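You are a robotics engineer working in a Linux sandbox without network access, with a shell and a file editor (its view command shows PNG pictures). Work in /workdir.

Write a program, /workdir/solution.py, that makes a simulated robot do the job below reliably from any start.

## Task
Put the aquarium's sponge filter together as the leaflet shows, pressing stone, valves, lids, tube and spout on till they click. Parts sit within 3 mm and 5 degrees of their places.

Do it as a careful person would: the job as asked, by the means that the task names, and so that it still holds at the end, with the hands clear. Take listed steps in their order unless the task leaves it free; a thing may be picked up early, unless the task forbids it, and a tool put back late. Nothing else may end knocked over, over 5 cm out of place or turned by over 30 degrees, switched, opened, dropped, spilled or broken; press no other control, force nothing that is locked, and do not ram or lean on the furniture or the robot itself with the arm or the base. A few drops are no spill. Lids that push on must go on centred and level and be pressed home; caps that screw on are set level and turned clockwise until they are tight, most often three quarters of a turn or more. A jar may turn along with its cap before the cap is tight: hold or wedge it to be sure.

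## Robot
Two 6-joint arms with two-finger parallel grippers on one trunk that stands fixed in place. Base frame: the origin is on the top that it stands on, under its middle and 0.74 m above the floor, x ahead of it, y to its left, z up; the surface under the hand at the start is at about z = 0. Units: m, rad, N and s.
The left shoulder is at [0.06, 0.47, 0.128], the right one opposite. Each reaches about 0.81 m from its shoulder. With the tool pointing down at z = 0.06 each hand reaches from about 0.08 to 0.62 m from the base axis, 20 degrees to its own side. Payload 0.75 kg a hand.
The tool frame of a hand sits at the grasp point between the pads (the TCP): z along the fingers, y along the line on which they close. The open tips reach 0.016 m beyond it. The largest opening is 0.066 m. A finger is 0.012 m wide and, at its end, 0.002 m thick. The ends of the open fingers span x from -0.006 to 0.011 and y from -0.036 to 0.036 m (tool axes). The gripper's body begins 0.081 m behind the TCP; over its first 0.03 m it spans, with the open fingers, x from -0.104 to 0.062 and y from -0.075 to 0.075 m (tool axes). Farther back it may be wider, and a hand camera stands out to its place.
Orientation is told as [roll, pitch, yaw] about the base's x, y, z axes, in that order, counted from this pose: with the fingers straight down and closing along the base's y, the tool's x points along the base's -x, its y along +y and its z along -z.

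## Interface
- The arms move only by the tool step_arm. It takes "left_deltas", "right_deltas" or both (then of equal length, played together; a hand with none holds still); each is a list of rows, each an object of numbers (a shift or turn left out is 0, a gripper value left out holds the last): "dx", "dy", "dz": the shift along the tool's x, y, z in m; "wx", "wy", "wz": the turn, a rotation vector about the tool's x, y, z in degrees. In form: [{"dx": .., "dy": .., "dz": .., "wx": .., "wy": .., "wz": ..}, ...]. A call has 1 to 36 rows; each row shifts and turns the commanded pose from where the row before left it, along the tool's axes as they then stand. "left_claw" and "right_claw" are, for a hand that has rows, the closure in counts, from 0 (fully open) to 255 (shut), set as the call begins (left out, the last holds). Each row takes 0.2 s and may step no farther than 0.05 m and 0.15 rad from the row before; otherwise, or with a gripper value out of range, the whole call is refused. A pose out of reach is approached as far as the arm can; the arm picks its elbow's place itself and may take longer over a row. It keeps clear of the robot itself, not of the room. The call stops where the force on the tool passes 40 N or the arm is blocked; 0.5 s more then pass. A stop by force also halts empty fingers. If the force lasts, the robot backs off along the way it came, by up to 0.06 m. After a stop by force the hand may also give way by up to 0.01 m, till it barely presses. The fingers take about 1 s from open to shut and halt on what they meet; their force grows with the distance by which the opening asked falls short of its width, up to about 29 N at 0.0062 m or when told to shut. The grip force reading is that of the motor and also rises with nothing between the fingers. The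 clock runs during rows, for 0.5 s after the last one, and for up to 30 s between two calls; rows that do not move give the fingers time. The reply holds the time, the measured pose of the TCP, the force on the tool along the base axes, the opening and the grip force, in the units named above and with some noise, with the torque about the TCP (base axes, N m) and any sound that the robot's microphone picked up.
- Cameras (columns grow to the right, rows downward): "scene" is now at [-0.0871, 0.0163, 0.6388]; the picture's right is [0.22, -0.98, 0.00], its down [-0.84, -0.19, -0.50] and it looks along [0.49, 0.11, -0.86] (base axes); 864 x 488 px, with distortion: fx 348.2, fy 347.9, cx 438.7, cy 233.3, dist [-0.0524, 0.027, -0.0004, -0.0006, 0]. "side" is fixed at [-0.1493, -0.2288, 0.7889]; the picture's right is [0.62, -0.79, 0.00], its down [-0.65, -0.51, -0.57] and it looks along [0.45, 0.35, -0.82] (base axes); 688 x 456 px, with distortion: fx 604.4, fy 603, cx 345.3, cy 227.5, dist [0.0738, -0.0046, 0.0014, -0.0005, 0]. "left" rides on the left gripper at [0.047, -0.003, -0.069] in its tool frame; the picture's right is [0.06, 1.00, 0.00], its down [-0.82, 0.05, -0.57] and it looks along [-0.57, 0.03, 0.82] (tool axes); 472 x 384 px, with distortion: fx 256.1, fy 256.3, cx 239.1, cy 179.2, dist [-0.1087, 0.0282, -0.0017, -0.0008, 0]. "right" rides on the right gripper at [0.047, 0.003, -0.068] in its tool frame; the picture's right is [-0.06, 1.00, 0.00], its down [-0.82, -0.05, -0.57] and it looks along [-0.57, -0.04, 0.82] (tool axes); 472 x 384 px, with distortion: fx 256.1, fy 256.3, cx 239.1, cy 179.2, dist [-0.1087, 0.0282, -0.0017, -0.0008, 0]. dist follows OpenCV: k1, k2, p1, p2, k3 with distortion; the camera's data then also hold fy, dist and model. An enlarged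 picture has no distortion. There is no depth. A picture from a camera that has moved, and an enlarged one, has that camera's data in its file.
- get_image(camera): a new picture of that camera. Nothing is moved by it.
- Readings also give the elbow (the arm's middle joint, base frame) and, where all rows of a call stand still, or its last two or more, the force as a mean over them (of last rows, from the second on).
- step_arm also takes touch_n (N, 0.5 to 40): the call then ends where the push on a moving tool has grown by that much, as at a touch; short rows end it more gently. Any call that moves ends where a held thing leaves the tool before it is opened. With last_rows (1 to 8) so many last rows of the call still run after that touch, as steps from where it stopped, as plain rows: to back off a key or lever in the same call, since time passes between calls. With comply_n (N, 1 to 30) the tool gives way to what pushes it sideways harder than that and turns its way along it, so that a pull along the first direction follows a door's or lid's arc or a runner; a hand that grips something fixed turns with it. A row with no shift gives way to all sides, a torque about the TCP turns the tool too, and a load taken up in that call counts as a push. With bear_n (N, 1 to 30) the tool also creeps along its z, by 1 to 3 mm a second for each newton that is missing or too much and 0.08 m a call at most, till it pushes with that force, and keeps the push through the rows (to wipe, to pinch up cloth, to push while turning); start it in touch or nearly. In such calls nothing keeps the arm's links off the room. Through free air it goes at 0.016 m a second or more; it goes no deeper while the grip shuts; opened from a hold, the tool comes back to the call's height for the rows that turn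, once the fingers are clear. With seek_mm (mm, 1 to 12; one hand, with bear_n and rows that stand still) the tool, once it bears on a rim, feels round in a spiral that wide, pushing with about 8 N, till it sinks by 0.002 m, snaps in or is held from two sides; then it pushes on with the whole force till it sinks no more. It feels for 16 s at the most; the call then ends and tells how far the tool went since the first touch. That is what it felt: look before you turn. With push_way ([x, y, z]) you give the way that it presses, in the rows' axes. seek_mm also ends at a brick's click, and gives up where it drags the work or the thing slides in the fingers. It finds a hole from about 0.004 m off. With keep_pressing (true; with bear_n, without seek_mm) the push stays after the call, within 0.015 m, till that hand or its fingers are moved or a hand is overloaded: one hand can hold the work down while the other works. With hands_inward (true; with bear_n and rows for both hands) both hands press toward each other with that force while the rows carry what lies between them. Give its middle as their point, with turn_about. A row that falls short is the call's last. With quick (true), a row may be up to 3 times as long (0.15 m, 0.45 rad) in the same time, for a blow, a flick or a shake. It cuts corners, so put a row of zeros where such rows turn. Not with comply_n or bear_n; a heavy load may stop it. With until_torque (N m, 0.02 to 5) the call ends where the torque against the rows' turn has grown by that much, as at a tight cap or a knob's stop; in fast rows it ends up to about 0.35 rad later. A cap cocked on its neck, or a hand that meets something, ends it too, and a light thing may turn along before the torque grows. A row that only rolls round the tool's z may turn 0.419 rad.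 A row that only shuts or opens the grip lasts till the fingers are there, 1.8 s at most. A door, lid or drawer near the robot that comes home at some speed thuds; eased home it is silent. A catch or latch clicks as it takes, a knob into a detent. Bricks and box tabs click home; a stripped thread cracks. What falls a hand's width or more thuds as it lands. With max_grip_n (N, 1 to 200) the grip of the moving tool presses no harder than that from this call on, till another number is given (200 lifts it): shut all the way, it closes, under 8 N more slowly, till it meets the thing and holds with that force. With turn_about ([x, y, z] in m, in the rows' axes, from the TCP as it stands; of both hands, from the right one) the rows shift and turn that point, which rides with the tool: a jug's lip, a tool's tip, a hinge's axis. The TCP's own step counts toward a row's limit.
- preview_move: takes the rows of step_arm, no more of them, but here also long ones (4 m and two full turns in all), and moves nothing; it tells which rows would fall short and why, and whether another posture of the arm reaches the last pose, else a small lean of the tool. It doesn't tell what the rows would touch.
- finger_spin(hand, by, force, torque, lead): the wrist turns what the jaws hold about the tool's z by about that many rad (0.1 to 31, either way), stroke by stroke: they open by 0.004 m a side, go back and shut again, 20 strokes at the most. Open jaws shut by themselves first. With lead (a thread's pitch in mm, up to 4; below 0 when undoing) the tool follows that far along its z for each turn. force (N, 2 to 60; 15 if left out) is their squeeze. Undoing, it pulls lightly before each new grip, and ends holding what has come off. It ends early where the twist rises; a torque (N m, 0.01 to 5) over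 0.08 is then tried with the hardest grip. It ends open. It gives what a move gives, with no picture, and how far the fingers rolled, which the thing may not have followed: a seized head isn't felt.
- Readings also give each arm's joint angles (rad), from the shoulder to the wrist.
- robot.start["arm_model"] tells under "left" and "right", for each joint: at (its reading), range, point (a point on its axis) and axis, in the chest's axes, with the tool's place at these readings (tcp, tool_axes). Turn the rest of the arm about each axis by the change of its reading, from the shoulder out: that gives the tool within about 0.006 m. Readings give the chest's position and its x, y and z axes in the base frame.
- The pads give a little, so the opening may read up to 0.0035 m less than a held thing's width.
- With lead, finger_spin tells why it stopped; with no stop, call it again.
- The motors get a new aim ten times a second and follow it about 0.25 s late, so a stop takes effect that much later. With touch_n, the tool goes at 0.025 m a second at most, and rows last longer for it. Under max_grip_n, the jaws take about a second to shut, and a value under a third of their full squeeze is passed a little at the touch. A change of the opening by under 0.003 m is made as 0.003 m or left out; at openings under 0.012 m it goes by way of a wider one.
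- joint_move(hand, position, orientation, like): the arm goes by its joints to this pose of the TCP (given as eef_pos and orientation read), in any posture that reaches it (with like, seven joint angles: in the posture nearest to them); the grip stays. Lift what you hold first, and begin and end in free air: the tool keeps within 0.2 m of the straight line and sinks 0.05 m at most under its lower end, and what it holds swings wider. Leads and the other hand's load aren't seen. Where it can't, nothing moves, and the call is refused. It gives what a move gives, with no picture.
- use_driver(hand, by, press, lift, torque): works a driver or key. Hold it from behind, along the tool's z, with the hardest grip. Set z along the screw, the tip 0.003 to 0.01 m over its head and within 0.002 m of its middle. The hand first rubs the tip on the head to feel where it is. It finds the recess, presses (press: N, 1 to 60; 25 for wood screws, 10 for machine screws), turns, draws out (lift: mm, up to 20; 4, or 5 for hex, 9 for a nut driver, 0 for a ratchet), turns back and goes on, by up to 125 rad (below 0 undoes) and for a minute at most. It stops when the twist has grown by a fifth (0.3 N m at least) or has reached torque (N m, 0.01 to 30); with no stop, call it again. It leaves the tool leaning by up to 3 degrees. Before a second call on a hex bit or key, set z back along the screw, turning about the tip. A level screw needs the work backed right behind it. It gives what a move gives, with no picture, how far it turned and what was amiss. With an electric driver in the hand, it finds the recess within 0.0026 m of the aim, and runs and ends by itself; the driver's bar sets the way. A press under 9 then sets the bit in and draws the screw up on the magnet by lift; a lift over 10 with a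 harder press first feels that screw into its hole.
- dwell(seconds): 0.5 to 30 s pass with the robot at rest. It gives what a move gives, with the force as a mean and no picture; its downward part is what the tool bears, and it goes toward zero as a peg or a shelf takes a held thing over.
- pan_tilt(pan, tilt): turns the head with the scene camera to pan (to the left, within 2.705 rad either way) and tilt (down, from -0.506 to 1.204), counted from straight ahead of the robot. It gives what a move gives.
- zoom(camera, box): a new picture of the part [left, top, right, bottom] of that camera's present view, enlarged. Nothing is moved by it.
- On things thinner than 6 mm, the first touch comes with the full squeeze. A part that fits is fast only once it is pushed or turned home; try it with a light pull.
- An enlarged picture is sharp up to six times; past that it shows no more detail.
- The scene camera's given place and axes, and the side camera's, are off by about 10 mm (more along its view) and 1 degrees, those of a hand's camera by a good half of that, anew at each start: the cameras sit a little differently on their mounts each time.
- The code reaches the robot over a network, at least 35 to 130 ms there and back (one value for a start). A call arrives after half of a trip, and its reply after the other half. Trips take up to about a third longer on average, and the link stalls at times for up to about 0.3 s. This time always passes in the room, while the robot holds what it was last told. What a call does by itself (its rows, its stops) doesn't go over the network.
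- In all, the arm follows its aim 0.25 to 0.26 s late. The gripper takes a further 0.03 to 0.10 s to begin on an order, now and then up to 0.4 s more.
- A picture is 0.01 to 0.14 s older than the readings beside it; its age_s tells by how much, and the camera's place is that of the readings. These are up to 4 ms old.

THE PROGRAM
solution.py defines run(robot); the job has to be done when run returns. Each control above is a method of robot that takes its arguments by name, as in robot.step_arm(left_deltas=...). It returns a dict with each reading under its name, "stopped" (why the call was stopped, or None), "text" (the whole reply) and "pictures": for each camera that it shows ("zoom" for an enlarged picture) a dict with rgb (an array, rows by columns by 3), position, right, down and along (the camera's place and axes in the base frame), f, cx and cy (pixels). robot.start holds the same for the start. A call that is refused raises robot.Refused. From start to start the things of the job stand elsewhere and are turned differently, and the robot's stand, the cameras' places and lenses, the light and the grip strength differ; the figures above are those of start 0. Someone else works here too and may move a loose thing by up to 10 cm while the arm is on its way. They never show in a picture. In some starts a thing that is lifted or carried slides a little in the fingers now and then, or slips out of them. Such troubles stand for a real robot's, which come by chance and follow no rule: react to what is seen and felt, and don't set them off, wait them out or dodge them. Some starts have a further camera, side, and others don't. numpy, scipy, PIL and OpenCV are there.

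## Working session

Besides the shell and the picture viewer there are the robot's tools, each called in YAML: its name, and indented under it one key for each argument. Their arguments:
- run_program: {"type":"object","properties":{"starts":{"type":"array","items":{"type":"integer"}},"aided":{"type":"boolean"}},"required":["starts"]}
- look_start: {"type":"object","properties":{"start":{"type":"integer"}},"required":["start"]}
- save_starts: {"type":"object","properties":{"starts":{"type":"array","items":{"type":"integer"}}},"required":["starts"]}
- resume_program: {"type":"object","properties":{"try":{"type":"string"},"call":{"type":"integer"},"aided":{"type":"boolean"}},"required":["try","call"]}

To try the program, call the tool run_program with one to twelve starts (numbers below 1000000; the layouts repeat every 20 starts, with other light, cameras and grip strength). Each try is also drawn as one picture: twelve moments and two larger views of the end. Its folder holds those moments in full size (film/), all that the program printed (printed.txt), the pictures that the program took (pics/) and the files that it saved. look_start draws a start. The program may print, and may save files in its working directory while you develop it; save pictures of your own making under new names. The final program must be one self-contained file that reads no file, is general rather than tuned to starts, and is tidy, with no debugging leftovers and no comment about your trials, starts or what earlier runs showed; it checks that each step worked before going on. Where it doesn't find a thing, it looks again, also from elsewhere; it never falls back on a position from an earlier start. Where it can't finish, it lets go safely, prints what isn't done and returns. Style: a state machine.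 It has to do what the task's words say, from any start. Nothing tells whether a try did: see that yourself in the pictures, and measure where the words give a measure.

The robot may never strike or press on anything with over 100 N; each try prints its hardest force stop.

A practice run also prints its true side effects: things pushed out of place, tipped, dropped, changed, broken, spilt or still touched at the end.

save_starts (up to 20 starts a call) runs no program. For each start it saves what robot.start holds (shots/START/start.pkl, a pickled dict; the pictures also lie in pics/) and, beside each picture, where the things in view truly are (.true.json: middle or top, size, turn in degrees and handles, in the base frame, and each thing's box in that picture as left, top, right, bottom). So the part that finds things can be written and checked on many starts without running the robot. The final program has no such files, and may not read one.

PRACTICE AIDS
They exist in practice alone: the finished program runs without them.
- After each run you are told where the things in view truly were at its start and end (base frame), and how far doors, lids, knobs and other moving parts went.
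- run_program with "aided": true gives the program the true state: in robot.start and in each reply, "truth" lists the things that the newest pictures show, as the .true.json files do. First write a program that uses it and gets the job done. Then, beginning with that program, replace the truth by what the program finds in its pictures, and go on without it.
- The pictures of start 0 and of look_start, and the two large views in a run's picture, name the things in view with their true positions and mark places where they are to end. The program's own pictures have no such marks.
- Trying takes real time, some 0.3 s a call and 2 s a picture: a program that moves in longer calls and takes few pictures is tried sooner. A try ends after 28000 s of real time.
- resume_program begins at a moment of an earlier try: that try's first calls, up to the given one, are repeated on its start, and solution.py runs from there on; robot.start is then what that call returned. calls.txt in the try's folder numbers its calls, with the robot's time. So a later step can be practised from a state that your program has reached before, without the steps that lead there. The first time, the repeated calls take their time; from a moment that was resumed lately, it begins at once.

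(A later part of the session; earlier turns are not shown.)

```bash
cd /workdir; cat src/62_finder.py src/60_terrain.py
```

```text
# ---------------------------------------------------------------------------
# Finding things in a wide picture of the table
# ---------------------------------------------------------------------------

class Finder:
    """Checks the chart against a picture, and searches it for what the chart lacks."""

    PITCH = 70 * MM
    LOOSE = scatter((12, 12, 0.5), (0.3, 0.3, 8))
    FALLEN = scatter((12, 12, 3), 8)

    def __init__(self, chart, picture):
        self.chart, self.picture = chart, picture

    def verify(self, things):
        """Strike off those of the things that are plainly no longer where the chart has them."""
        for thing in things:
            if thing.known and self.chart.exposure(thing, self.picture) > 0.6:
                if not self.chart.observe(thing, self.picture, scatter((2, 2, 0.2), (0.2, 0.2, 2))):
                    thing.lose()

    def complete(self, things):
        for thing in things:
            if not thing.known:
                self.find(thing)

    def unexplained(self):
        """A mask of the pixels that no charted thing accounts for."""
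        mask = np.ones(self.picture.size[::-1], np.uint8)
        solids = [(thing.kind.shape, thing.pose, 0) for thing in self.chart.known]
        for shape, pose, _ in solids + self.picture.source.own_blockers():
            for lump in shape.lumps:
                pixels = self.picture.project(carry(pose, lump))[0]
                cv2.fillConvexPoly(mask, cv2.convexHull(pixels.round().astype(np.int32)), 0)
        return cv2.erode(mask, np.ones((3, 3), np.uint8))

    def spots(self, kind):
        """Places in view about which such a thing may stand."""
        ahead = np.arange(*((0.36, 0.65) if kind is LEAFLET else (0.03, 0.60)), self.PITCH)
        spots = np.array(list(itertools.product(ahead, np.arange(-0.42, 0.65, self.PITCH), [0.0])))
        return spots[self.picture.contains(self.picture.project(spots + kind.middle[2] * UP)[0])]

    def matches(self, kind, shape, stances):
        """(score, pose) wherever the shape's edges and paints match what is still unexplained."""
        picture = self.picture
        shrink = max(2, round(kind.grain * picture.focal / (1.2 * picture.eye[2])))
        free = self.unexplained()[::shrink, ::shrink]
        edges, paints = picture.edge_maps(shrink), picture.paint_maps()[:, ::shrink, ::shrink]
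        maps = np.where(free, edges, 0.3), np.where(free, paints, 0.5)
        painted = paints[[np.bincount(np.r_[shape.paints, PALE]).argmax()]] * free
        for spot in self.spots(kind):
            pixel, depth = picture.project(spot + carry(stances[0], kind.middle)[2] * UP)
            cell = shrink * depth / picture.focal
            radius = int(0.62 * self.PITCH / cell) + 1
            area = shift_scores(painted, np.array([0]), pixel[None] / shrink, radius).sum() * cell ** 2
            if area < 0.2 * min(kind.radius, self.PITCH) ** 2 and kind is not LEAFLET:
                continue
            for pose in (frame(spot) @ stance for stance in stances):
                middle = carry(pose, kind.middle)
                for score, shift in best_shifts(shape, pose, picture, (), maps, shrink, radius, 2):
                    moved = picture.on_level(picture.project(middle)[0] + shift, middle[2])
                    yield score, frame(moved - middle) @ pose

    def grounded(self, kind, pose, terrain):
        """The pose moved along the line of sight till it rests on what is under it; or None
        where that place is taken."""
        middle = carry(pose, kind.middle)
        level = terrain.floor(middle[None])[0]
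        height = level + carry(kind.resting(pose[:3, :3]), kind.middle)[2]
        place = self.picture.on_level(self.picture.project(middle)[0], height)
        room = 15 * MM if stands(pose) else height + 5 * MM
        taken = level > 0 if kind is TRAY else terrain.height(place, 0.3 * kind.radius) > room
        return None if taken else frame(place - middle) @ pose

    def fits(self, thing, stances, spread, terrain, count):
        """The convincing fits of the thing, starting from the best few matches of the stances."""
        kind, picture, chart = thing.kind, self.picture, self.chart
        shape, guesses, fits = chart.outfit(thing), [], []
        for _, pose in sorted(self.matches(kind, shape, stances), key=lambda match: -match[0])[:50 * count]:
            pose = self.grounded(kind, pose, terrain) if len(guesses) < count else None
            if pose is not None and all(kind.distance(pose, other) > 5 * kind.grain for other in guesses):
                guesses.append(pose)
        for pose in guesses:
            thing.put(pose, spread)
            if chart.exposure(thing, picture) > 0.5:
                fits.append(refine(shape, pose, pose, chart.expectation(thing, picture)[1], picture,
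                                   chart.blockers(thing, picture), np.geomspace(kind.grain / MM, 0.4, 6)))
        thing.lose()
        return [fit for fit in fits if fit.credible and fit.support > 0.52 and fit.tint > 0.5]

    def find(self, thing):
        """Search for the thing standing; failing a clear match, lying too."""
        kind, terrain = thing.kind, Terrain(self.chart.known)
        self.picture.pose = self.picture.source.camera
        fits = self.fits(thing, kind.stances(), self.LOOSE, terrain, 8)
        if kind.lying and not any(fit.support > 0.62 for fit in fits):
            fits += self.fits(thing, kind.tumbles(), self.FALLEN, terrain, 16)
            fits += self.fits(thing, kind.stances(), self.FALLEN, terrain, 4)
        for fit in sorted(fits, key=lambda fit: -fit.merit)[:1]:
            pose = upright(fit.pose[:3, 3], yaw_of(fit.pose)) if stands(fit.pose) else fit.pose
            pose = self.grounded(kind, pose, terrain)
            if pose is not None:
                thing.put(pose, self.LOOSE if stands(pose) else self.FALLEN)
                if not self.chart.observe(thing, self.picture):
                    thing.lose()


# ---------------------------------------------------------------------------
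# Room for the hand
# ---------------------------------------------------------------------------

@functools.cache
def gripper_points(gap):
    """Points that enclose the fingers, the rail, the cameras and the wrist (tool frame)."""
    def sheet(xs, ys, z):
        grids = [np.linspace(low, high, int((high - low) / 8) + 2) for low, high in (xs, ys)]
        return [(x, y, z) for x, y in itertools.product(*grids)]

    points, half = [], gap / MM / 2
    levels = np.arange(16, -81, -6)
    outline = [np.interp(-levels, (-16, 8, 40, 65), sizes) for sizes in
               ((-2, -10, -22, -24), (10, 14, 22, 26), (0, 2, 4, 4), (2, 13, 30, 42))]
    for z, back, front, inner, outer in zip(levels, *outline):
        finger = np.array(sheet((back, front), (half + inner, half + outer), z))
        points += [*finger, *finger * (1, -1, 1)]
    points += sheet((-32, 32), (-80, 80), -79) + sheet((30, 62), (-18, 18), -58) + sheet((62, 70), (-18, 18), -76)
    points += sheet((-108, -32), (-28, 28), -90) + sheet((-116, -108), (-28, 28), -115)
    for z in range(-110, -240, -20):
        points += [(48 * np.cos(angle), 48 * np.sin(angle), z) for angle in np.arange(16) * np.pi / 8]
    return np.array(points) * MM


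class Terrain:
    """A map of how high things stand on the table; loose parts may have been moved by `roam`."""

    CELL = 2 * MM
    ORIGIN = np.array([-0.15, -0.75])
    CELLS = (750, 450)
    MARGINS = np.array([0, 2, 4, 6, 10, 14, 20]) * MM
    FLOORS = {TRAY: (97, 97, 4), FOOT: (88, 43, 12)}   # half their length and width, and their level

    def __init__(self, things, roam=0.0):
        self.things = things
        self.heights = np.zeros(self.CELLS, np.float32)
        ring = np.array([(np.cos(angle), np.sin(angle), 0) for angle in np.arange(12) * np.pi / 6])
        lumps = [0.055 * ring + 0.03 * UP, 0.03 * ring + 0.6 * UP]   # the robot's own mast
        lumps += [0.065 * ring + (0.06, y, 0.19) for y in (-0.47, 0.47)]   # and its shoulders
        lumps += [carry(thing.pose, lump) for thing in things for lump in thing.kind.shape.lumps + thing.pegs]
        lumps += [(roam + thing.kind.radius) * ring + (*thing.middle[:2], thing.corners[:, 2].max())
                  for thing in things if roam and thing.kind.lying and not thing.carrier]
        for lump in sorted(lumps, key=lambda lump: lump[:, 2].max()):
            cv2.fillConvexPoly(self.heights, cv2.convexHull(self.cells(lump)), float(lump[:, 2].max()))
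        self._grown = {}

    def cells(self, points):
        cells = np.round((np.asarray(points)[..., :2] - self.ORIGIN) / self.CELL).astype(np.int32)
        return np.clip(cells, 0, np.array(self.CELLS[::-1], np.int32) - 1)

    def height(self, points, margin):
        """The highest top within the margin of each point."""
        size = 2 * int(round(margin / self.CELL)) + 1
        if size not in self._grown:
            self._grown[size] = cv2.dilate(self.heights, cv2.getStructuringElement(cv2.MORPH_ELLIPSE, (size, size)))
        cells = self.cells(points)
        return self._grown[size][cells[..., 1], cells[..., 0]]

    def floor(self, points):
        """The level of what things at these points stand on."""
        levels = np.zeros(len(points))
        for thing in self.things:
            if thing.kind in self.FLOORS:
                *half, level = np.multiply(self.FLOORS[thing.kind], MM)
                levels[(np.abs(carry(inverse(thing.pose), points)[:, :2]) < half).all(axis=1)] = level
        return levels

    def clearance(self, points):
        """How far each point keeps from everything, on its way straight down to where it is."""
        clear, free = np.full(len(points), -self.CELL), np.ones(len(points), bool)
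        for margin in self.MARGINS:
            tops = self.height(points, margin)
            free &= points[:, 2] >= tops + np.where(tops > 0, margin / 2, 0)
            clear[free] = margin
        return clear

    def lift_needed(self, points, margin):
        """By how much the points have to rise to pass over everything by the margin."""
        return (self.height(points, margin) + margin - points[..., 2]).max()
```

```bash
cd /workdir; cat src/65_plan.py
```

```text
# ---------------------------------------------------------------------------
# Choosing grips
# ---------------------------------------------------------------------------

PINCH = np.array([3.0, 0.0, 10.0]) * MM   # where the pads meet a thing, tool frame
FINGERTIPS = np.array([(-1.0, 0.0, 16.0), (9.0, 0.0, 16.0)]) * MM
YAWS = np.arange(-180, 180, 15) * DEG


class Grip:
    """A way to hold a thing: the hand's heading and lean, by how much its fingers open beyond the
    thing's width (mm), and for a fallen thing the point at which they meet it."""

    def __init__(self, hand, kind, yaw, pitch=0.0, room=22, pinch=None):
        self.hand, self.kind, self.yaw, self.pitch, self.fallen_pinch = hand, kind, yaw, pitch, pinch
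        self.pinch, self.width = (kind.pinch, kind.width) if pinch is None else (pinch, kind.lying.width)
        self.axes = turn(yaw * UP) @ turn((0, -pitch, 0)) @ TOOL_DOWN
        self.gap, self.score = self.opening(room), 0.0

    def opening(self, room):
        return round(min(self.width + room * MM, Arm.WIDEST), 3)

    def turned(self, yaw, pitch):
        return Grip(self.hand, self.kind, yaw, pitch, 14, self.fallen_pinch)

    def tool(self, pose, height=0.0):
        """The tool's pose so high over the thing, with the fingertips off the ground."""
        tool = frame(carry(pose, self.pinch), self.axes) @ frame(-PINCH)
        sunk = carry(pose, self.kind.corners)[:, 2].min() + 1 * MM - carry(tool, FINGERTIPS)[:, 2].min()
        return raised(tool, max(sunk, 0.0) + height)

    def pitch_for(self, pose, tilt=0.0):
        """The least lean at which the thing, taken from this pose, has that tilt."""
        toward = -pose[:2, 2] @ (np.cos(self.yaw), np.sin(self.yaw))
        return min(wrap(self.pitch - np.arctan2(toward, pose[2, 2]) + np.array([tilt, -tilt])), key=abs)

    def crowding(self, pose, terrain):
        """A penalty for little room round the gripper; infinite where there is none."""
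        own = gripper_points(self.gap)
        points = carry(self.tool(pose), own)
        room = terrain.clearance(points)
        room = np.where(own[:, 2] < -30 * MM, np.minimum(room, points[:, 2]), room) / MM
        tight = (1 - room / 20) ** 4
        return 10 * tight.max() + 0.15 * tight.sum() if room.min() >= 0 else np.inf

    def rate(self, pose, terrain, rise):
        """Score the grip on a thing in this pose. False where it lacks reach or room."""
        hand, tool, crowding = self.hand, self.tool(pose), self.crowding(pose, terrain)
        joints = hand.posture(tool) if crowding < np.inf else None
        if joints is None or hand.posture(raised(tool, rise)) is None:
            return False
        reach = np.linalg.norm(hand.kinematics.wrist(raised(tool, 0.05))) / hand.kinematics.span
        rolled = max(0, abs(joints[5]) - 2.6) * 5 + 0.15 * abs(joints[5])
        hidden = hidden_share(self.kind, pose, carry(tool, hand.mount[:3, 3]), terrain.things)
        mishaps = sum(np.linalg.norm(twist_between(tool, mishap) / (0.12, 0.12, 1, 2, 2, 0.5)) < 1
                      for mishap in hand.mishaps)
        self.score = -(crowding + 40 * max(0, reach - 0.92) + rolled + 3 * abs(self.pitch) + 5 * hidden + 3 * mishaps)
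        return terrain.lift_needed(hand.forearm(joints), 8 * MM) <= 0


def hidden_share(kind, pose, eye, things):
    """How much of the ground round a thing's near side other things hide from the eye."""
    toward = unit((eye - pose[:3, 3]) * (1, 1, 0))
    ring = [turn(angle * UP) @ toward * (kind.radius + 3 * MM) for angle in np.linspace(-1.5, 1.5, 9)]
    near = [(thing.kind.shape, thing.pose, 0.0) for thing in things
            if thing.kind is not FOOT and np.linalg.norm(thing.middle[:2] - eye[:2]) < 0.1]
    return blocked(near, eye, pose[:3, 3] + ring + 15 * MM * UP).mean()


def ranked(options):
    return sorted(filter(None, options), key=lambda option: -option.score)


def best(options):
    return next(iter(ranked(options)), None)


class Plan:
    """The grip that takes a part, and the grip that leaves it: on its seat, or in a pose on the
    table (`spot`) from which it can be taken better."""

    def __init__(self, part, take, leave, spot=None):
        self.part, self.take, self.leave, self.spot = part, take, leave, spot
        self.score = take.score + leave.score


class Planner:
    """Finds the best next move to bring one loose part to its seat."""

    def __init__(self, hands, things, part, step, seat):
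        self.hands, self.part, self.kind, self.seat = hands, part, part.kind, seat
        self.terrain, self.bare = Terrain([thing for thing in things if thing is not part]), Terrain([])
        self.seatings = {hand: self.grips(hand, seat, room=10, rise=step.depth + 12 * MM) for hand in hands}

    def grips(self, hand, pose, pitch=0.0, room=22, rise=20 * MM):
        """The workable grips on a standing part, the best first. One that has to point has two at most."""
        facing = self.kind.facing
        yaws = YAWS if facing is None else yaw_of(pose) + facing * DEG + np.array([0, np.pi])
        grips = (Grip(hand, self.kind, yaw, pitch, room) for yaw in yaws)
        return ranked(grip for grip in grips if grip.rate(pose, self.terrain, rise))

    def seat_with(self, take, pose):
        """The best plan that seats the part, taken so from this pose; or None."""
        if take.pitch or take.fallen_pinch is not None:
            return None
        plans = [Plan(self.part, take, seating) for seating in self.seatings[take.hand]]
        if self.kind.facing is not None:
            heading = take.yaw - yaw_of(pose)
            plans = [plan for plan in plans if np.cos(plan.leave.yaw - yaw_of(self.seat) - heading) > 0]
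            for plan in plans:
                plan.score -= 1.0 - np.cos(heading - self.kind.facing * DEG)
        return best(plans)

    def direct(self, pose):
        """The best plan that seats the part from this pose in one go, or None."""
        return best(self.seat_with(take, pose) for hand in self.hands if self.seatings[hand] and stands(pose)
                    for take in self.grips(hand, pose)[:2])

    def spots(self, giver):
        """Level, open places that the giver and a hand that can seat the part both reach."""
        takers = [hand for hand in self.hands if self.seatings[hand]] or [giver]
        ground = np.array(list(itertools.product(np.arange(0.10, 0.42, 0.01), np.arange(-0.3, 0.45, 0.01), [0.0])))
        cost = np.zeros(len(ground))
        for hands in ([giver], takers):
            reach = np.min([np.linalg.norm((ground - hand.kinematics.pivots[0])[:, :2], axis=1) for hand in hands], 0)
            cost += np.maximum(0, reach - 0.5) * 60 + np.maximum(0, 0.25 - reach) * 60
        for margin, level, penalty in ((10 * MM, 0, 100), (20 * MM, 0, 1), (50 * MM, 30 * MM, 1),
                                       (80 * MM, 90 * MM, 1.5), (110 * MM, 120 * MM, 0.5)):
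            cost += penalty * (self.terrain.height(ground, margin + self.kind.radius) > level)
        cost += 3 * np.linalg.norm(ground - self.seat[:3, 3], axis=1)
        cost += 60 * np.maximum(0, 0.19 - np.linalg.norm(ground, axis=1))
        cost += 100 * (self.terrain.floor(ground) > 0)
        chosen = []
        for index in np.argsort(cost):
            apart = 0.025 if len(chosen) < 8 else 0.07
            if cost[index] < 100 and len(chosen) < 16 and all(
                    np.linalg.norm(ground[index] - other) > apart for other in chosen):
                chosen.append(ground[index])
        return chosen

    def rests(self, take, pose, tilt=0.0):
        """For each open spot, the plans that put the part, taken so, down there with that tilt."""
        pitch = take.pitch_for(pose, tilt)
        for spot in self.spots(take.hand):
            plans = []
            for leave in (take.turned(yaw, pitch) for yaw in YAWS[::2]):
                axes = leave.axes @ take.axes.T @ pose[:3, :3]
                rest = self.kind.resting(axes if tilt else turn(yaw_of(axes) * UP), spot)
                corners = carry(rest, self.kind.corners)
                free = not (self.terrain.height(corners, 8 * MM) > corners[:, 2]).any()
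                if free and leave.rate(rest, self.terrain, 0.02 + 0.1 * abs(pitch)):
                    plans.append(Plan(self.part, take, leave, rest))
            yield ranked(plans)

    def stand_with(self, take, pose, detour=None):
        """The best plan that stands the part, taken so, where a direct plan can take it; or None.
        With a penalty for the `detour`, other places will do too."""
        plans = []
        for options in self.rests(take, pose):
            for plan in options[:1 if self.kind.facing is None else 3]:
                onward = self.direct(plan.spot)
                if onward or detour is not None:
                    plan.score += onward.take.score if onward else -detour
                    plans.append(plan)
        return best(plans)

    def lay_with(self, take, pose):
        """The best plan that lays the part, taken so, where it can be raised; or None."""
        plans = []
        options = ranked(plan for plans in self.rests(take, pose, self.kind.lying.tilt) for plan in plans)
        for plan in options[::len(options) // 40 + 1]:
            onward = best(self.lifts(plan.spot, True, self.kind.lying.pinches[:1], [22]))
            if onward:
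                plan.score += onward.score
                plans.append(plan)
        return best(plans)

    def lifts(self, pose, raising, pinches, rooms):
        """The workable grips across a fallen part; if `raising`, those that can stand it up."""
        yaws = np.arctan2(pose[1, 2], pose[0, 2]) + np.array([0, np.pi]) if pose[2, 2] > -0.95 else YAWS[::3]
        pitches = np.arange(-48, 61, 6) * DEG
        for hand, yaw, pitch, pinch, room in itertools.product(self.hands, yaws, pitches, pinches, rooms):
            grip = Grip(hand, self.kind, yaw, pitch, room, pinch)
            end = grip.pitch_for(pose, 0.0 if raising else self.kind.lying.tilt)
            later = grip.turned(0.0, end).crowding(frame((0.4, 0, 0)), self.bare) if raising else 0.0
            if abs(end) < (75 if raising else 50) * DEG and later < np.inf and grip.rate(
                    pose, self.terrain, 0.02 + 0.1 * abs(pitch)):
                grip.score -= later + 3 * abs(end) + (22 - room) / 5 + 20 * np.linalg.norm(pinch - pinches[0])
                yield grip

    def relay(self):
        """The best plan that moves the part nearer to a pose from which it can be seated; or None."""
        pose, plan = self.part.pose, None
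        if stands(pose):
            for pitch, giver in itertools.product(np.array([0, 15, 25, 35]) * DEG, self.hands):
                for take in self.grips(giver, pose, pitch)[:1]:
                    if not plan or plan.score < take.score - 2:
                        plan = best([plan, self.stand_with(take, pose)])
            return plan
        choices = self.kind.lying.pinches, (22, 10)
        plan = best(self.stand_with(take, pose, 6) for take in ranked(self.lifts(pose, True, *choices))[:3])
        if not plan or plan.score < -24:
            plan = best([plan] + [self.lay_with(take, pose) for take in ranked(self.lifts(pose, False, *choices))[:2]])
        return plan
```

```bash
cd /workdir; cat src/70_worker.py
```

```text
# ---------------------------------------------------------------------------
# What one hand does: fetch, carry, set down, thread on and press home
# ---------------------------------------------------------------------------

class Setback(Exception):
    """A move did not go as planned."""


class Search:
    """Where a hole may lie, given the taps that missed it."""

    PITCH = 0.2 * MM

    def __init__(self, play):
        line = np.arange(-25, 26) * self.PITCH
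        self.spots, self.play = np.stack(np.meshgrid(line, line), axis=-1), play
        self.odds = (1 + (self.spots ** 2).sum(axis=-1) / (1.5 * MM) ** 2) ** -3.0

    def missed(self, spot):
        self.odds *= 1 - 0.85 * np.exp(-(np.linalg.norm(self.spots - spot, axis=-1) / self.play) ** 3)

    def best(self):
        chance = cv2.GaussianBlur(self.odds, (0, 0), 0.7 * self.play / self.PITCH)
        return self.spots[np.unravel_index(chance.argmax(), chance.shape)]


class Worker(Hand):
    SLIP = scatter((2, 0.3, 4), (1, 6, 6))       # how a thing may shift between the pads
    NUDGE = scatter((4, 4, 0.3), (0.2, 0.2, 4))  # and how on the table
    TIP = np.array([4.0, 0.0, 16.0]) * MM
    VANTAGE = 0.19                               # a height of the TCP that clears every loose thing

    def __init__(self, robot, side, chart):
        super().__init__(robot, side, chart)
        self.load = None
        self.grip = self.origin = None   # the grip that took the load, and where that stood
        self.picture = None              # the last one taken
        self.heading = 0.0
        self.parked = False
        self.aims = []      # where it went since it was last parked
        self.mishaps = []   # poses at which the present step went wrong

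    @property
    def hold(self):
        """The present grip on the load, and the load's pose."""
        pitch = np.arctan2(-self.pose[2, 0], -self.pose[2, 2])
        square = self.grip.fallen_pinch is None and not self.grip.pitch
        return self.grip.turned(self.yaw, 0.0 if square else pitch), self.load.pose

    # -- moving and looking

    def go(self, path, rest=1):
        if not self.follow(path, rest):
            raise Setback(f"the {self.side} arm was stopped: {self.stopped}")

    def shift(self, pose, stride=0.01):
        """Go straight to a pose nearby, leaning the hand if the reach demands it."""
        joints = self.leaning_posture(pose, carry(pose, self.TIP))
        if joints is None:
            raise Setback(f"a pose is out of the {self.side} arm's reach")
        joints[5] = self.joints[5] + wrap(joints[5] - self.joints[5])
        self.go(self.line(self.joints, joints, stride))

    def travel(self, goal, roam=0.1):
        """Go up, over and down to the pose, clear of everything in the chart."""
        self.aims.append(goal)
        others = [thing for thing in self.chart.known if thing is not self.load]
        charted = Terrain(others)
        cautions = (Terrain(others, roam), 12 * MM), (charted, 20 * MM), (charted, 10 * MM), (charted, 4 * MM)
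        points, end = gripper_points(round(self.gap, 3)), self.leaning_posture(goal, goal[:3, 3])
        if self.load:
            points = np.vstack([points, carry(self.load.relative, self.load.kind.corners)])
        heights = np.arange(max(self.pose[2, 3], goal[2, 3]), 0.42, 0.01) if end is not None else []
        crossing = functools.cache(lambda height, ahead: self.crossing(goal, height, ahead))
        for (terrain, margin), height, ahead in itertools.product(cautions, heights, (-1.0, 0.24)):
            path = crossing(height, ahead)
            bulk = (np.vstack([carry(self.pose_at(joints), points), self.forearm(joints)]) for joints in path)
            if path and all(terrain.lift_needed(part, margin) <= 0 for part in bulk):
                self.parked = False
                return self.go(self.line(self.joints, path[0], 0.02) + path[1:] + self.line(path[-1], end, 0.02), 2)
        raise Setback(f"the {self.side} arm finds no free way")

    def crossing(self, goal, height, ahead):
        """Joint angles along a level way from over the hand to over the goal, which turns the hand
        no nearer than `ahead` of the robot's mast; none where it is out of reach."""
        start, end = (raised(pose, height - pose[2, 3]) for pose in (self.pose, goal))
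        poses = [start, *(frame((ahead - pose[0, 3], 0, 0)) @ pose for pose in (start, end) if pose[0, 3] < ahead), end]
        stations = [self.leaning_posture(pose, pose[:3, 3]) for pose in poses]
        if any(joints is None for joints in stations):
            return []
        return stations[:1] + [joints for leg in zip(stations, stations[1:]) for joints in self.line(*leg, 0.03)]

    def park(self):
        if not self.parked:
            place, yaw = ((0.26, 0.66, 0.28), 35 * DEG) if self.side == "left" else ((0.33, -0.52, 0.28), 0.0)
            self.travel(upright(place, yaw) @ frame(axes=TOOL_DOWN))
            self.parked, self.aims = True, []

    def vantage(self, tool):
        """A pose back along the fingers from the given one, high enough to clear every loose thing."""
        joints = self.first_posture(pose @ frame((0, 0, (self.VANTAGE - pose[2, 3]) / pose[2, 2]))
                                    for pose in self.leanings(tool, tool[:3, 3]))
        if joints is None:
            raise Setback(f"a pose is out of the {self.side} arm's reach")
        return self.pose_at(joints)

    def sight(self, thing, margin=6 * MM, slack=None):
        self.picture = self.look(thing.corners, margin)
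        return self.chart.observe(thing, self.picture, slack)

    def spread(self, gap):
        self.call([{}] * 3, gap=gap)

    def check_load(self, jolt=0.02):
        """Make sure that the thing is still in the fingers, and see how it sits there."""
        kind = self.load.kind
        if not kind.fills(self.gap):
            raise Setback(f"the {kind.name} is no longer in the fingers")
        to_origin = lever(self.load.relative[:3, 3] - PINCH)
        slip = to_origin @ self.SLIP @ to_origin.T
        self.chart.loosen(self.load, slip * jolt ** 2)
        if self.sight(self.load, 10 * MM, slip) < 0.56:
            self.sight(self.load, 30 * MM, 9 * slip)

    # -- taking and leaving

    def pick(self, part, grip):
        kind = part.kind
        above = part.corners[:, 2].max() - carry(grip.tool(part.pose), FINGERTIPS)[:, 2].min() + 6 * MM
        self.travel(self.vantage(grip.turned(grip.yaw, np.clip(grip.pitch, 0, 35 * DEG)).tool(part.pose)))
        self.spread(grip.gap)
        self.find(part, 50 * MM)
        self.travel(grip.tool(part.pose, above), roam=0)
        self.find(part, 15 * MM)
        self.settle(grip.tool(part.pose, above), sideways=1.5, upward=4)
        self.shift(grip.tool(part.pose, 2 * MM), 0.012)
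        self.find(part)
        self.settle(grip.tool(part.pose), PINCH, sideways=1.0, upward=0.8)
        self.call([{}] * 5, gap=0.0, max_grip_n=3 if kind.soft else 200)
        if not kind.fills(self.gap):
            raise Setback(f"the fingers missed the {kind.name}")
        self.load, self.grip, self.origin = part, grip, part.pose
        held = inverse(self.pose) @ part.pose
        held = swung(held, shortest_turn(held[:3, 2], unit(held[:3, 2] * (1, 0, 1))), PINCH)
        held[1, 3] -= carry(held, grip.pinch)[1]
        part.put(held, scatter((1.0, 0.3, 1.0), (0.7, 1.0, 2)), self)
        self.shift(raised(self.pose, 24 * MM), 0.008)
        self.check_load()

    def find(self, thing, margin=8 * MM):
        if not self.sight(thing, margin, self.NUDGE):
            raise Setback(f"the {thing.kind.name} is not where it was")

    def holding(self, place, height=0.0, offset=(0, 0)):
        """The tool's pose that holds the load so high over a place."""
        back = inverse(self.load.relative)
        if self.load.kind.facing is None:
            yaw = wrap(self.heading - yaw_of(place @ back @ frame(axes=TOOL_DOWN)))
            return place @ upright((*offset, height), yaw) @ back
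        return place @ frame((*offset, height)) @ back

    def sink(self, place, point, lowest):
        """Lower a point of the tool straight down till it rests, or is as low as `lowest`."""
        stalls = 0
        while stalls < 2 and not self.stopped:
            before = carry(self.pose, point)[2]
            if before < lowest:
                break
            stride = np.clip((before - lowest - 12 * MM) / 2, 3 * MM, 8 * MM)
            self.bear(self.level_with(place, point, stride), 0.5)
            stalls = stalls + 1 if before - carry(self.pose, point)[2] < 0.25 * stride else 0

    def level_with(self, pose, point, lower=0.0):
        """Joint angles for the pose, moved up or down to the point's present height, or lower."""
        joints = self.solve(raised(pose, carry(self.pose, point)[2] - carry(pose, point)[2] - lower))
        if joints is None:
            raise Setback(f"a pose is out of the {self.side} arm's reach")
        return joints

    def let_go(self, carrier=None):
        """Stop pushing, open the fingers and rise clear of the thing."""
        self.bear(self.joints, 0, rows=3)
        part, pose = self.load, self.load.pose
        self.spread(self.grip.opening(10))
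        self.load = None
        part.put(inverse(carrier.pose) @ pose if carrier else pose, scatter(1.5, 1.5), carrier)
        top = Terrain(self.chart.known).height(part.middle, 4 * MM)
        self.shift(raised(self.pose, top + 12 * MM - carry(self.pose, self.TIP)[2]))

    def withdraw(self):
        """Rise straight up from wherever the hand is, and write off a load that is gone."""
        self.call([{}] * 2)
        if self.load and not self.load.kind.fills(self.gap):
            self.load.lose()
            self.load = None
        if not self.load and self.shut:
            self.spread(self.gap + 10 * MM)
        self.shift(raised(self.pose, max(0.0, self.VANTAGE - self.pose[2, 3])), 0.012)

    def set_down(self, spot, grip):
        """Put the load down in about this pose, with about this grip."""
        part, kind = self.load, self.load.kind
        middle = carry(spot, kind.middle)

        def tool(height):
            axes = shortest_turn(grip.axes @ part.relative[:3, 2], spot[:3, 2]) @ grip.axes
            return frame(middle + height * UP, axes) @ frame(-carry(part.relative, kind.middle))

        self.travel(tool(20 * MM), roam=0)
        self.check_load()
        self.settle(tool(10 * MM), part.relative[:3, 3], 2.0, 3.0)
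        self.sink(tool(0.0), part.relative[:3, 3], spot[2, 3] - 15 * MM)
        self.let_go()
        axes = shortest_turn(part.pose[:3, 2], spot[:3, 2]) @ part.pose[:3, :3]
        part.put(frame((*part.middle[:2], middle[2]), axes) @ frame(-kind.middle),
                 self.NUDGE if stands(spot) else Finder.FALLEN)
        self.find(part, 15 * MM)

    # -- fitting

    def regard(self, step, foot, margin=5 * MM, jolt=0.02):
        """Look at the seat and at the load."""
        seen = self.sight(foot, margin, self.NUDGE)
        if step.host:
            seen = self.sight(step.host.part, margin + 5 * MM) or seen
        if not seen:
            raise Setback("the foot is not where it was")
        self.check_load(jolt)

    def offset(self, step, foot):
        """Where the load's underside is, from its seat."""
        return carry(inverse(step.place(foot)), self.load.pose[:3, 3])

    def approach(self, step, foot, grip):
        self.heading = grip.yaw
        top = max(thing.corners[:, 2].max() for thing in self.chart.known if thing.root is foot)
        self.travel(self.holding(step.place(foot), max(step.depth + 20 * MM, top + 12 * MM - step.seat[2, 3])), 0)
        self.regard(step, foot, 15 * MM)
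        self.shift(self.holding(step.place(foot), step.depth + 6 * MM))

    def thread(self, step, foot):
        """Bring the load down past each rim on its way to the seat."""
        for rim, play in step.rims:
            place = step.place(foot)
            self.sink(self.holding(place), self.load.relative[:3, 3], place[2, 3] + rim + 9 * MM)
            self.regard(step, foot)
            if self.offset(step, foot)[2] > rim - 3.5 * MM:
                self.enter(step, foot, rim, play)

    def enter(self, step, foot, rim, play):
        """Tap the load down about the middle of a rim till it goes by."""
        search, height, short = Search(play), rim, 3.5 * MM
        for _ in range(16):
            goal = self.holding(step.place(foot), height, search.best())
            self.settle(goal, self.load.relative[:3, 3], 0.6 * play / MM, 0.9, short)
            clicks = self.clicks
            self.jog(self.shoulder_dip(self.joints, short + 2 * MM), loaded=True)
            self.sink(goal, self.load.relative[:3, 3], step.place(foot)[2, 3] + rim - 4.5 * MM)
            if self.stopped:
                raise Setback(f"the {self.side} arm was stopped: {self.stopped}")
            if self.clicks > clicks or self.offset(step, foot)[2] < rim - 4.5 * MM:
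                return
            self.regard(step, foot, jolt=0.12)
            spot = self.offset(step, foot)
            if spot[2] < rim - 3.5 * MM:
                return
            search.missed(spot[:2])
            height = max(rim, spot[2])
            self.jog(self.shoulder_dip(self.joints, -5 * MM), loaded=True)
        raise Setback(f"the {step.kind.name} does not go onto its seat")

    def press(self, pose, point, lowest, forces):
        """Press ever harder, till it clicks or the point gives way to below `lowest`."""
        clicks = self.clicks
        self.sink(pose, point, lowest)
        for force in forces:
            if self.clicks > clicks or self.stopped or carry(self.pose, point)[2] < lowest:
                break
            self.bear(self.level_with(pose, point), force)

    def press_load(self, step, foot):
        place = step.place(foot)
        pose = self.holding(place, 0.0, self.offset(step, foot)[:2])
        self.press(pose, self.load.relative[:3, 3], place[2, 3] - 7 * MM, step.forces)

    def press_ledge(self, step, foot):
        """Press a part that sits on its seat home with the fingertips."""
        part, kind = step.part, step.kind
        above = kind.height - kind.ledge + 8 * MM

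        def tool(height=0.0):
            spot = carry(part.pose, (0, 0, kind.ledge)) + height * UP
            return frame(spot, turn(self.heading * UP) @ TOOL_DOWN) @ frame(-self.TIP)

        self.travel(tool(above + 8 * MM), roam=0)
        self.sight(foot, 15 * MM, self.NUDGE)
        self.sight(part, 12 * MM)
        self.settle(tool(above), self.TIP, 1.0, 2.0)
        self.sink(tool(), self.TIP, carry(tool(7 * MM), self.TIP)[2])
        self.settle(tool(4 * MM), self.TIP, 0.7, 1.0)
        self.call([{}] * 5, gap=kind.straddle)
        self.press(tool(), self.TIP, step.seat[2, 3] + kind.ledge - 8 * MM, step.forces)
        self.bear(self.joints, 0, rows=3)
        if kind.ledge < kind.height - 3 * MM:
            self.spread(self.gap + 10 * MM)
        self.shift(tool(above))
        self.spread(min(kind.width + 10 * MM, self.WIDEST))
```

```bash
cd /workdir; cat src/26_kinds.py src/40_chart.py
```

```text
class Lying:
    """How a part may lie after a fall (degrees), and where it can be taken then (millimetres)."""

    def __init__(self, heights, width, aside=0.0, tilts=(90,), rolls=(0,)):
        self.pinches = [np.array([0.0, aside, height]) * MM for height in heights]
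        self.width, self.tilt = width * MM, tilts[0] * DEG
        self.turns = [turn((0, tilt * DEG, 0)) @ turn(roll * DEG * UP) for tilt in tilts for roll in rolls]


class Kind:
    """A sort of thing: its shape, and how it is held (millimetres, degrees)."""

    def __init__(self, name, shape, lying=None, hold=0.0, width=0.0, soft=False, period=0.0, facing=None,
                 ledge=0.0, straddle=0.0, peg=0.0, rough=0.12):
        self.name, self.shape, self.lying = name, shape, lying
        self.pinch = hold * MM * UP     # where the pads meet it when it stands
        self.width = width * MM         # and how far apart they are then
        self.soft = soft
        self.period = period * DEG      # turn after which it looks the same; 0 for a round thing
        self.facing = facing            # for a thing that has to point some way: the hand's best heading on it
        self.ledge = ledge * MM         # height at which the fingertips can press it home
        self.straddle = straddle * MM   # how far apart they stay there
        self.peg = peg * MM             # radius of the tray's peg on which it waits
        self.rough = rough              # by how much the shape may differ from the real thing
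        self.corners = np.vstack(shape.lumps)
        self.middle = (self.corners.min(axis=0) + self.corners.max(axis=0)) / 2
        self.extent = np.linalg.norm(self.corners - self.middle, axis=1).max()
        self.height = self.corners[:, 2].max()
        self.radius = np.linalg.norm(self.corners[:, :2], axis=1).max()
        self.grain = max(self.extent / 22, 1.5 * MM)   # how coarsely it can be searched for

    def resting(self, axes, spot=(0, 0, 0)):
        """The pose, turned so, in which it rests with its middle over the spot."""
        lowest = min(0.0, (self.corners @ axes[2]).min())
        return frame(np.subtract(spot, (*axes[:2] @ self.middle, lowest)), axes)

    def stances(self):
        """The poses in which it may stand at the origin."""
        if self is LEAFLET:
            return [upright((0, 0, 0), yaw) for yaw in np.arange(-30, 31, 5) * DEG]
        count = int(self.period * self.radius / (2.5 * self.grain)) + 1
        return [upright((0, 0, 0), index * self.period / count) for index in range(count)]

    def tumbles(self):
        """The poses in which it may lie at the origin."""
        yaws = np.linspace(0, 2 * np.pi, int(2 * self.extent / self.grain), endpoint=False)
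        return [self.resting(turn(yaw * UP) @ axes) for axes in self.lying.turns for yaw in yaws]

    def distance(self, pose, other):
        """How far its corners are apart in the two poses."""
        return np.abs(carry(pose, self.corners) - carry(other, self.corners)).max()

    def fills(self, gap):
        """Whether shut fingers that stand so far apart can be holding it."""
        return 0.55 * self.width < gap < self.lying.width + 3 * MM


FOOT = Kind("foot", foot_shape(), period=360)
TRAY = Kind("tray", tray_shape(), period=90, rough=2)
LEAFLET = Kind("leaflet", leaflet_shape(), period=360, rough=6)
STONE = Kind("air stone", stone_shape(), Lying([19], 15), hold=20, width=14, ledge=30, peg=2)
AIR_VALVE = Kind("air valve", air_valve_shape(), Lying([17], 19, -2.5, rolls=range(0, 360, 60)),
                 hold=14, width=13, period=360, facing=90, ledge=25, peg=3)
CHECK_VALVE = Kind("check valve", check_valve_shape(), Lying([20], 14), hold=14, width=13, ledge=27, peg=3)
CERAMIC = Kind("ceramic block", ceramic_shape(), Lying([22], 40), hold=34, width=39, ledge=36, straddle=20)
LID = Kind("strainer lid", lid_shape(), Lying([55, 42, 70], 16, tilts=(106, 92)), hold=33, width=16, ledge=24)
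SPONGE = dict(lying=Lying([44, 32], 52), hold=46, width=50, soft=True, ledge=65, straddle=28, rough=0.3)
BLACK_SPONGE = Kind("black sponge", sponge_shape(8, BLACK), period=45, **SPONGE)
BLUE_SPONGE = Kind("blue sponge", sponge_shape(12, BLUE), period=30, **SPONGE)
TUBE = Kind("lift tube", tube_shape(), Lying([105, 80, 55, 30], 25, tilts=(90, 72, 108)),
            hold=102, width=24, ledge=118, peg=10)
SPOUT = Kind("spout", spout_shape(), Lying([24], 45, -10, rolls=(0, 180, 270)),
             hold=12, width=30, period=360, facing=-90, ledge=18, peg=12)


class Step:
    """One part of the leaflet and its place on the foot (millimetres).

    `rims` are the edges that it has to pass on its way down: for each, how high over its seat it
    would rest on it, and how far off it may be and still go by.
    """

    def __init__(self, kind, seat, rims, host=None, clicks=True):
        self.kind, self.host, self.clicks = kind, host, clicks
        self.seat, self.rims = frame(np.multiply(seat, MM)), np.multiply(rims, MM)
        self.depth, self.travel = self.rims[[0, -1], 0]
        self.forces = range(4, 33, 4) if clicks else (3, 6)   # newtons, to be tried in turn
        self.part = None
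        self.done = False

    def seated(self, part):
        """The pose on the foot of a part that is home, turned as it is."""
        return self.seat @ upright((0, 0, 0), yaw_of(part.relative))

    def place(self, foot):
        """Where the part is to end: on the part that bears it, if there is one."""
        pose = foot.pose @ self.seat
        if self.host:
            pose[:3, 3] = carry(self.host.part.pose, self.seat[:3, 3] - self.host.seat[:3, 3])
        return pose


def leaflet():
    """The steps in their order. Knob and outlet point along the foot's -y, as their own -y do."""
    stone = Step(STONE, (0, 0, 26), [(8, 0.65)])
    air_valve = Step(AIR_VALVE, (0, BARB_OFFSET, 24), [(9, 0.65)])
    check_valve = Step(CHECK_VALVE, (0, BARB_OFFSET, 50), [(8, 0.65)], air_valve)
    sides = (-CUP_OFFSET, CUP_OFFSET)
    ceramics = [Step(CERAMIC, (x, 0, 12), [(26, 1.2)], clicks=False) for x in sides]
    lids = [Step(LID, (x, 0, 30), [(18, 2.0), (8, 0.8)]) for x in sides]
    sponges = [Step(kind, (x, 0, 53), [(72, 1.6), (65, 1.5)], lid, clicks=False)
               for kind, x, lid in zip((BLACK_SPONGE, BLUE_SPONGE), sides, lids)]
    tube = Step(TUBE, (0, 0, 26), [(30, 1.6), (10, 0.9)])
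    spout = Step(SPOUT, (0, 0, 152), [(14, 0.8)], tube)
    return [stone, air_valve, check_valve, *ceramics, *lids, *sponges, tube, spout]


# ---------------------------------------------------------------------------
# The chart: one Kalman filter over the things' poses and the cameras' errors
# ---------------------------------------------------------------------------

class Chart:
    def __init__(self):
        self.covariance = np.zeros((0, 0))
        self.members = []
        self.things = []

    @property
    def known(self):
        return [thing for thing in self.things if thing.known]

    def enrol(self, member, spread):
        member.slot = slice(len(self.covariance), len(self.covariance) + 6)
        self.members.append(member)
        self.covariance = block_diag(self.covariance, spread)

    def forget(self, member, spread, keep=0.0):
        """Blend what is known of the member's six numbers into a fresh spread."""
        self.covariance[member.slot] *= keep
        self.covariance[:, member.slot] *= keep
        self.loosen(member, (1 - keep ** 2) * spread)

    def loosen(self, member, spread):
        self.covariance[member.slot, member.slot] += spread

    def columns(self, member, block):
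        out = np.zeros((6, len(self.covariance)))
        out[:, member.slot] = block
        return out

    def blockers(self, thing, picture):
        """The other solids that stand near the line of sight to the thing."""
        found = picture.source.own_blockers()
        aim = thing.middle - picture.eye
        for other in self.known:
            if other is not thing:
                toward = other.middle - picture.eye
                apart = np.arccos(np.clip(unit(aim) @ unit(toward), -1, 1))
                spans = thing.kind.extent / np.linalg.norm(aim) + other.kind.extent / np.linalg.norm(toward)
                if apart < 1.2 * spans:
                    joined = other.root is thing.root
                    found.append((other.kind.shape, other.pose, (-0.3 if joined else 0.5) * MM))
        return found

    def exposure(self, thing, picture):
        """The share of the thing's edges that the picture can show, things fixed to it aside."""
        whole = EdgeSamples(self.outfit(thing), thing.pose, picture)
        hidden = blocked(self.blockers(thing, picture), picture.eye, whole.world)
        inside = picture.contains(picture.project(thing.corners)[0]).mean()
        return inside * (1 - hidden.mean()) if len(whole) else 0.0

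    def outfit(self, thing):
        """The shape of the thing with all that is fixed to it."""
        shape = Shape()
        shape.join(thing.kind.shape, np.eye(4))
        for rider in self.things:
            if rider.carrier is thing:
                shape.join(rider.kind.shape, rider.relative)
        return shape

    def expectation(self, thing, picture):
        """How the errors move the thing in the picture, and the covariance that this gives."""
        origin = thing.pose[:3, 3]
        moves = thing.sensitivity(origin) - picture.source.sensitivity(origin)
        sight = thing.middle - picture.eye
        noise = scatter(thing.kind.rough, thing.kind.rough * MM / thing.kind.extent / DEG)
        noise[:3, :3] += np.outer(sight, sight) * 0.003 ** 2
        return moves, moves @ self.covariance @ moves.T + noise

    def match(self, thing, picture):
        """The best fit of the thing near where the chart has it."""
        picture.pose = picture.source.camera
        return locate(thing.shape, thing.pose, self.expectation(thing, picture)[1], picture,
                      self.blockers(thing, picture))

    def absorb(self, thing, picture, fit):
        moves, spread = self.expectation(thing, picture)
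        gain = np.linalg.solve(spread, moves @ self.covariance).T
        correction = gain @ twist_between(thing.pose, fit.pose)
        trust = np.interp(fit.support, (0.42, 0.55), (0.7, 1.0))
        self.covariance -= trust * gain @ (spread - fit.covariance) @ gain.T
        self.covariance = (self.covariance + self.covariance.T) / 2
        for member in self.members:
            member.correct(correction[member.slot])

    def observe(self, thing, picture, slack=None):
        """Find the thing in the picture and learn from it; if need be, with so much more slack.
        Tells how well it matched: 0 where it was not found."""
        fit = self.match(thing, picture)
        if slack is not None and (fit.support < 0.6 or fit.surprise > 20):
            before = self.covariance.copy()
            self.loosen(thing, slack)
            wider = self.match(thing, picture)
            if wider.credible and wider.merit > fit.merit + 0.04:
                fit = wider
            else:
                self.covariance = before
        if not fit.credible:
            return 0.0
        self.absorb(thing, picture, fit)
        return fit.support


class Drift:
    """An unknown small twist between a reading and the truth."""

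    def __init__(self, chart, spread):
        self.twist, self.spread = np.zeros(6), spread
        chart.enrol(self, spread)

    def correct(self, twist):
        self.twist = self.twist + twist


class Thing:
    """A thing that lies loose (no carrier), sits in a hand or sits on the foot."""

    def __init__(self, chart, kind):
        self.chart, self.kind = chart, kind
        self.carrier, self.relative = None, np.eye(4)
        self.placed, self.pegs = False, []
        chart.enrol(self, scatter(1, 1))
        chart.things.append(self)

    def put(self, pose, spread, carrier=None):
        """Set the pose anew; pose and spread are told in the carrier's frame."""
        self.carrier, self.relative, self.placed = carrier, pose, True
        self.chart.forget(self, spread)

    def lose(self):
        self.carrier, self.placed = None, False

    def correct(self, twist):
        self.relative = nudged(self.relative, twist)

    @property
    def known(self):
        return self.placed and getattr(self.carrier, "known", True)

    @property
    def pose(self):
        return self.carrier.pose @ self.relative if self.carrier else self.relative

    @property
    def shape(self):
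        """Its shape, which is narrower where a soft thing is held."""
        if not (self.kind.soft and isinstance(self.carrier, Arm)):
            return self.kind.shape
        give, pinch = np.interp(self.carrier.gap / self.kind.width, (0.67, 0.98), (0.4, 0.0)), self.relative[1, :3]
        return Squashed(self.kind.shape, np.eye(3) - give * np.outer(pinch, pinch))

    @property
    def root(self):
        return self.carrier or self

    @property
    def middle(self):
        return carry(self.pose, self.kind.middle)

    @property
    def corners(self):
        return carry(self.pose, self.kind.corners)

    def sensitivity(self, point):
        """How the chart's errors move a frame that is fixed to the thing at this point."""
        own = lever(point - self.pose[:3, 3])
        if not self.carrier:
            return self.chart.columns(self, own)
        return self.chart.columns(self, own @ both(self.carrier.pose[:3, :3])) + self.carrier.sensitivity(point)
```

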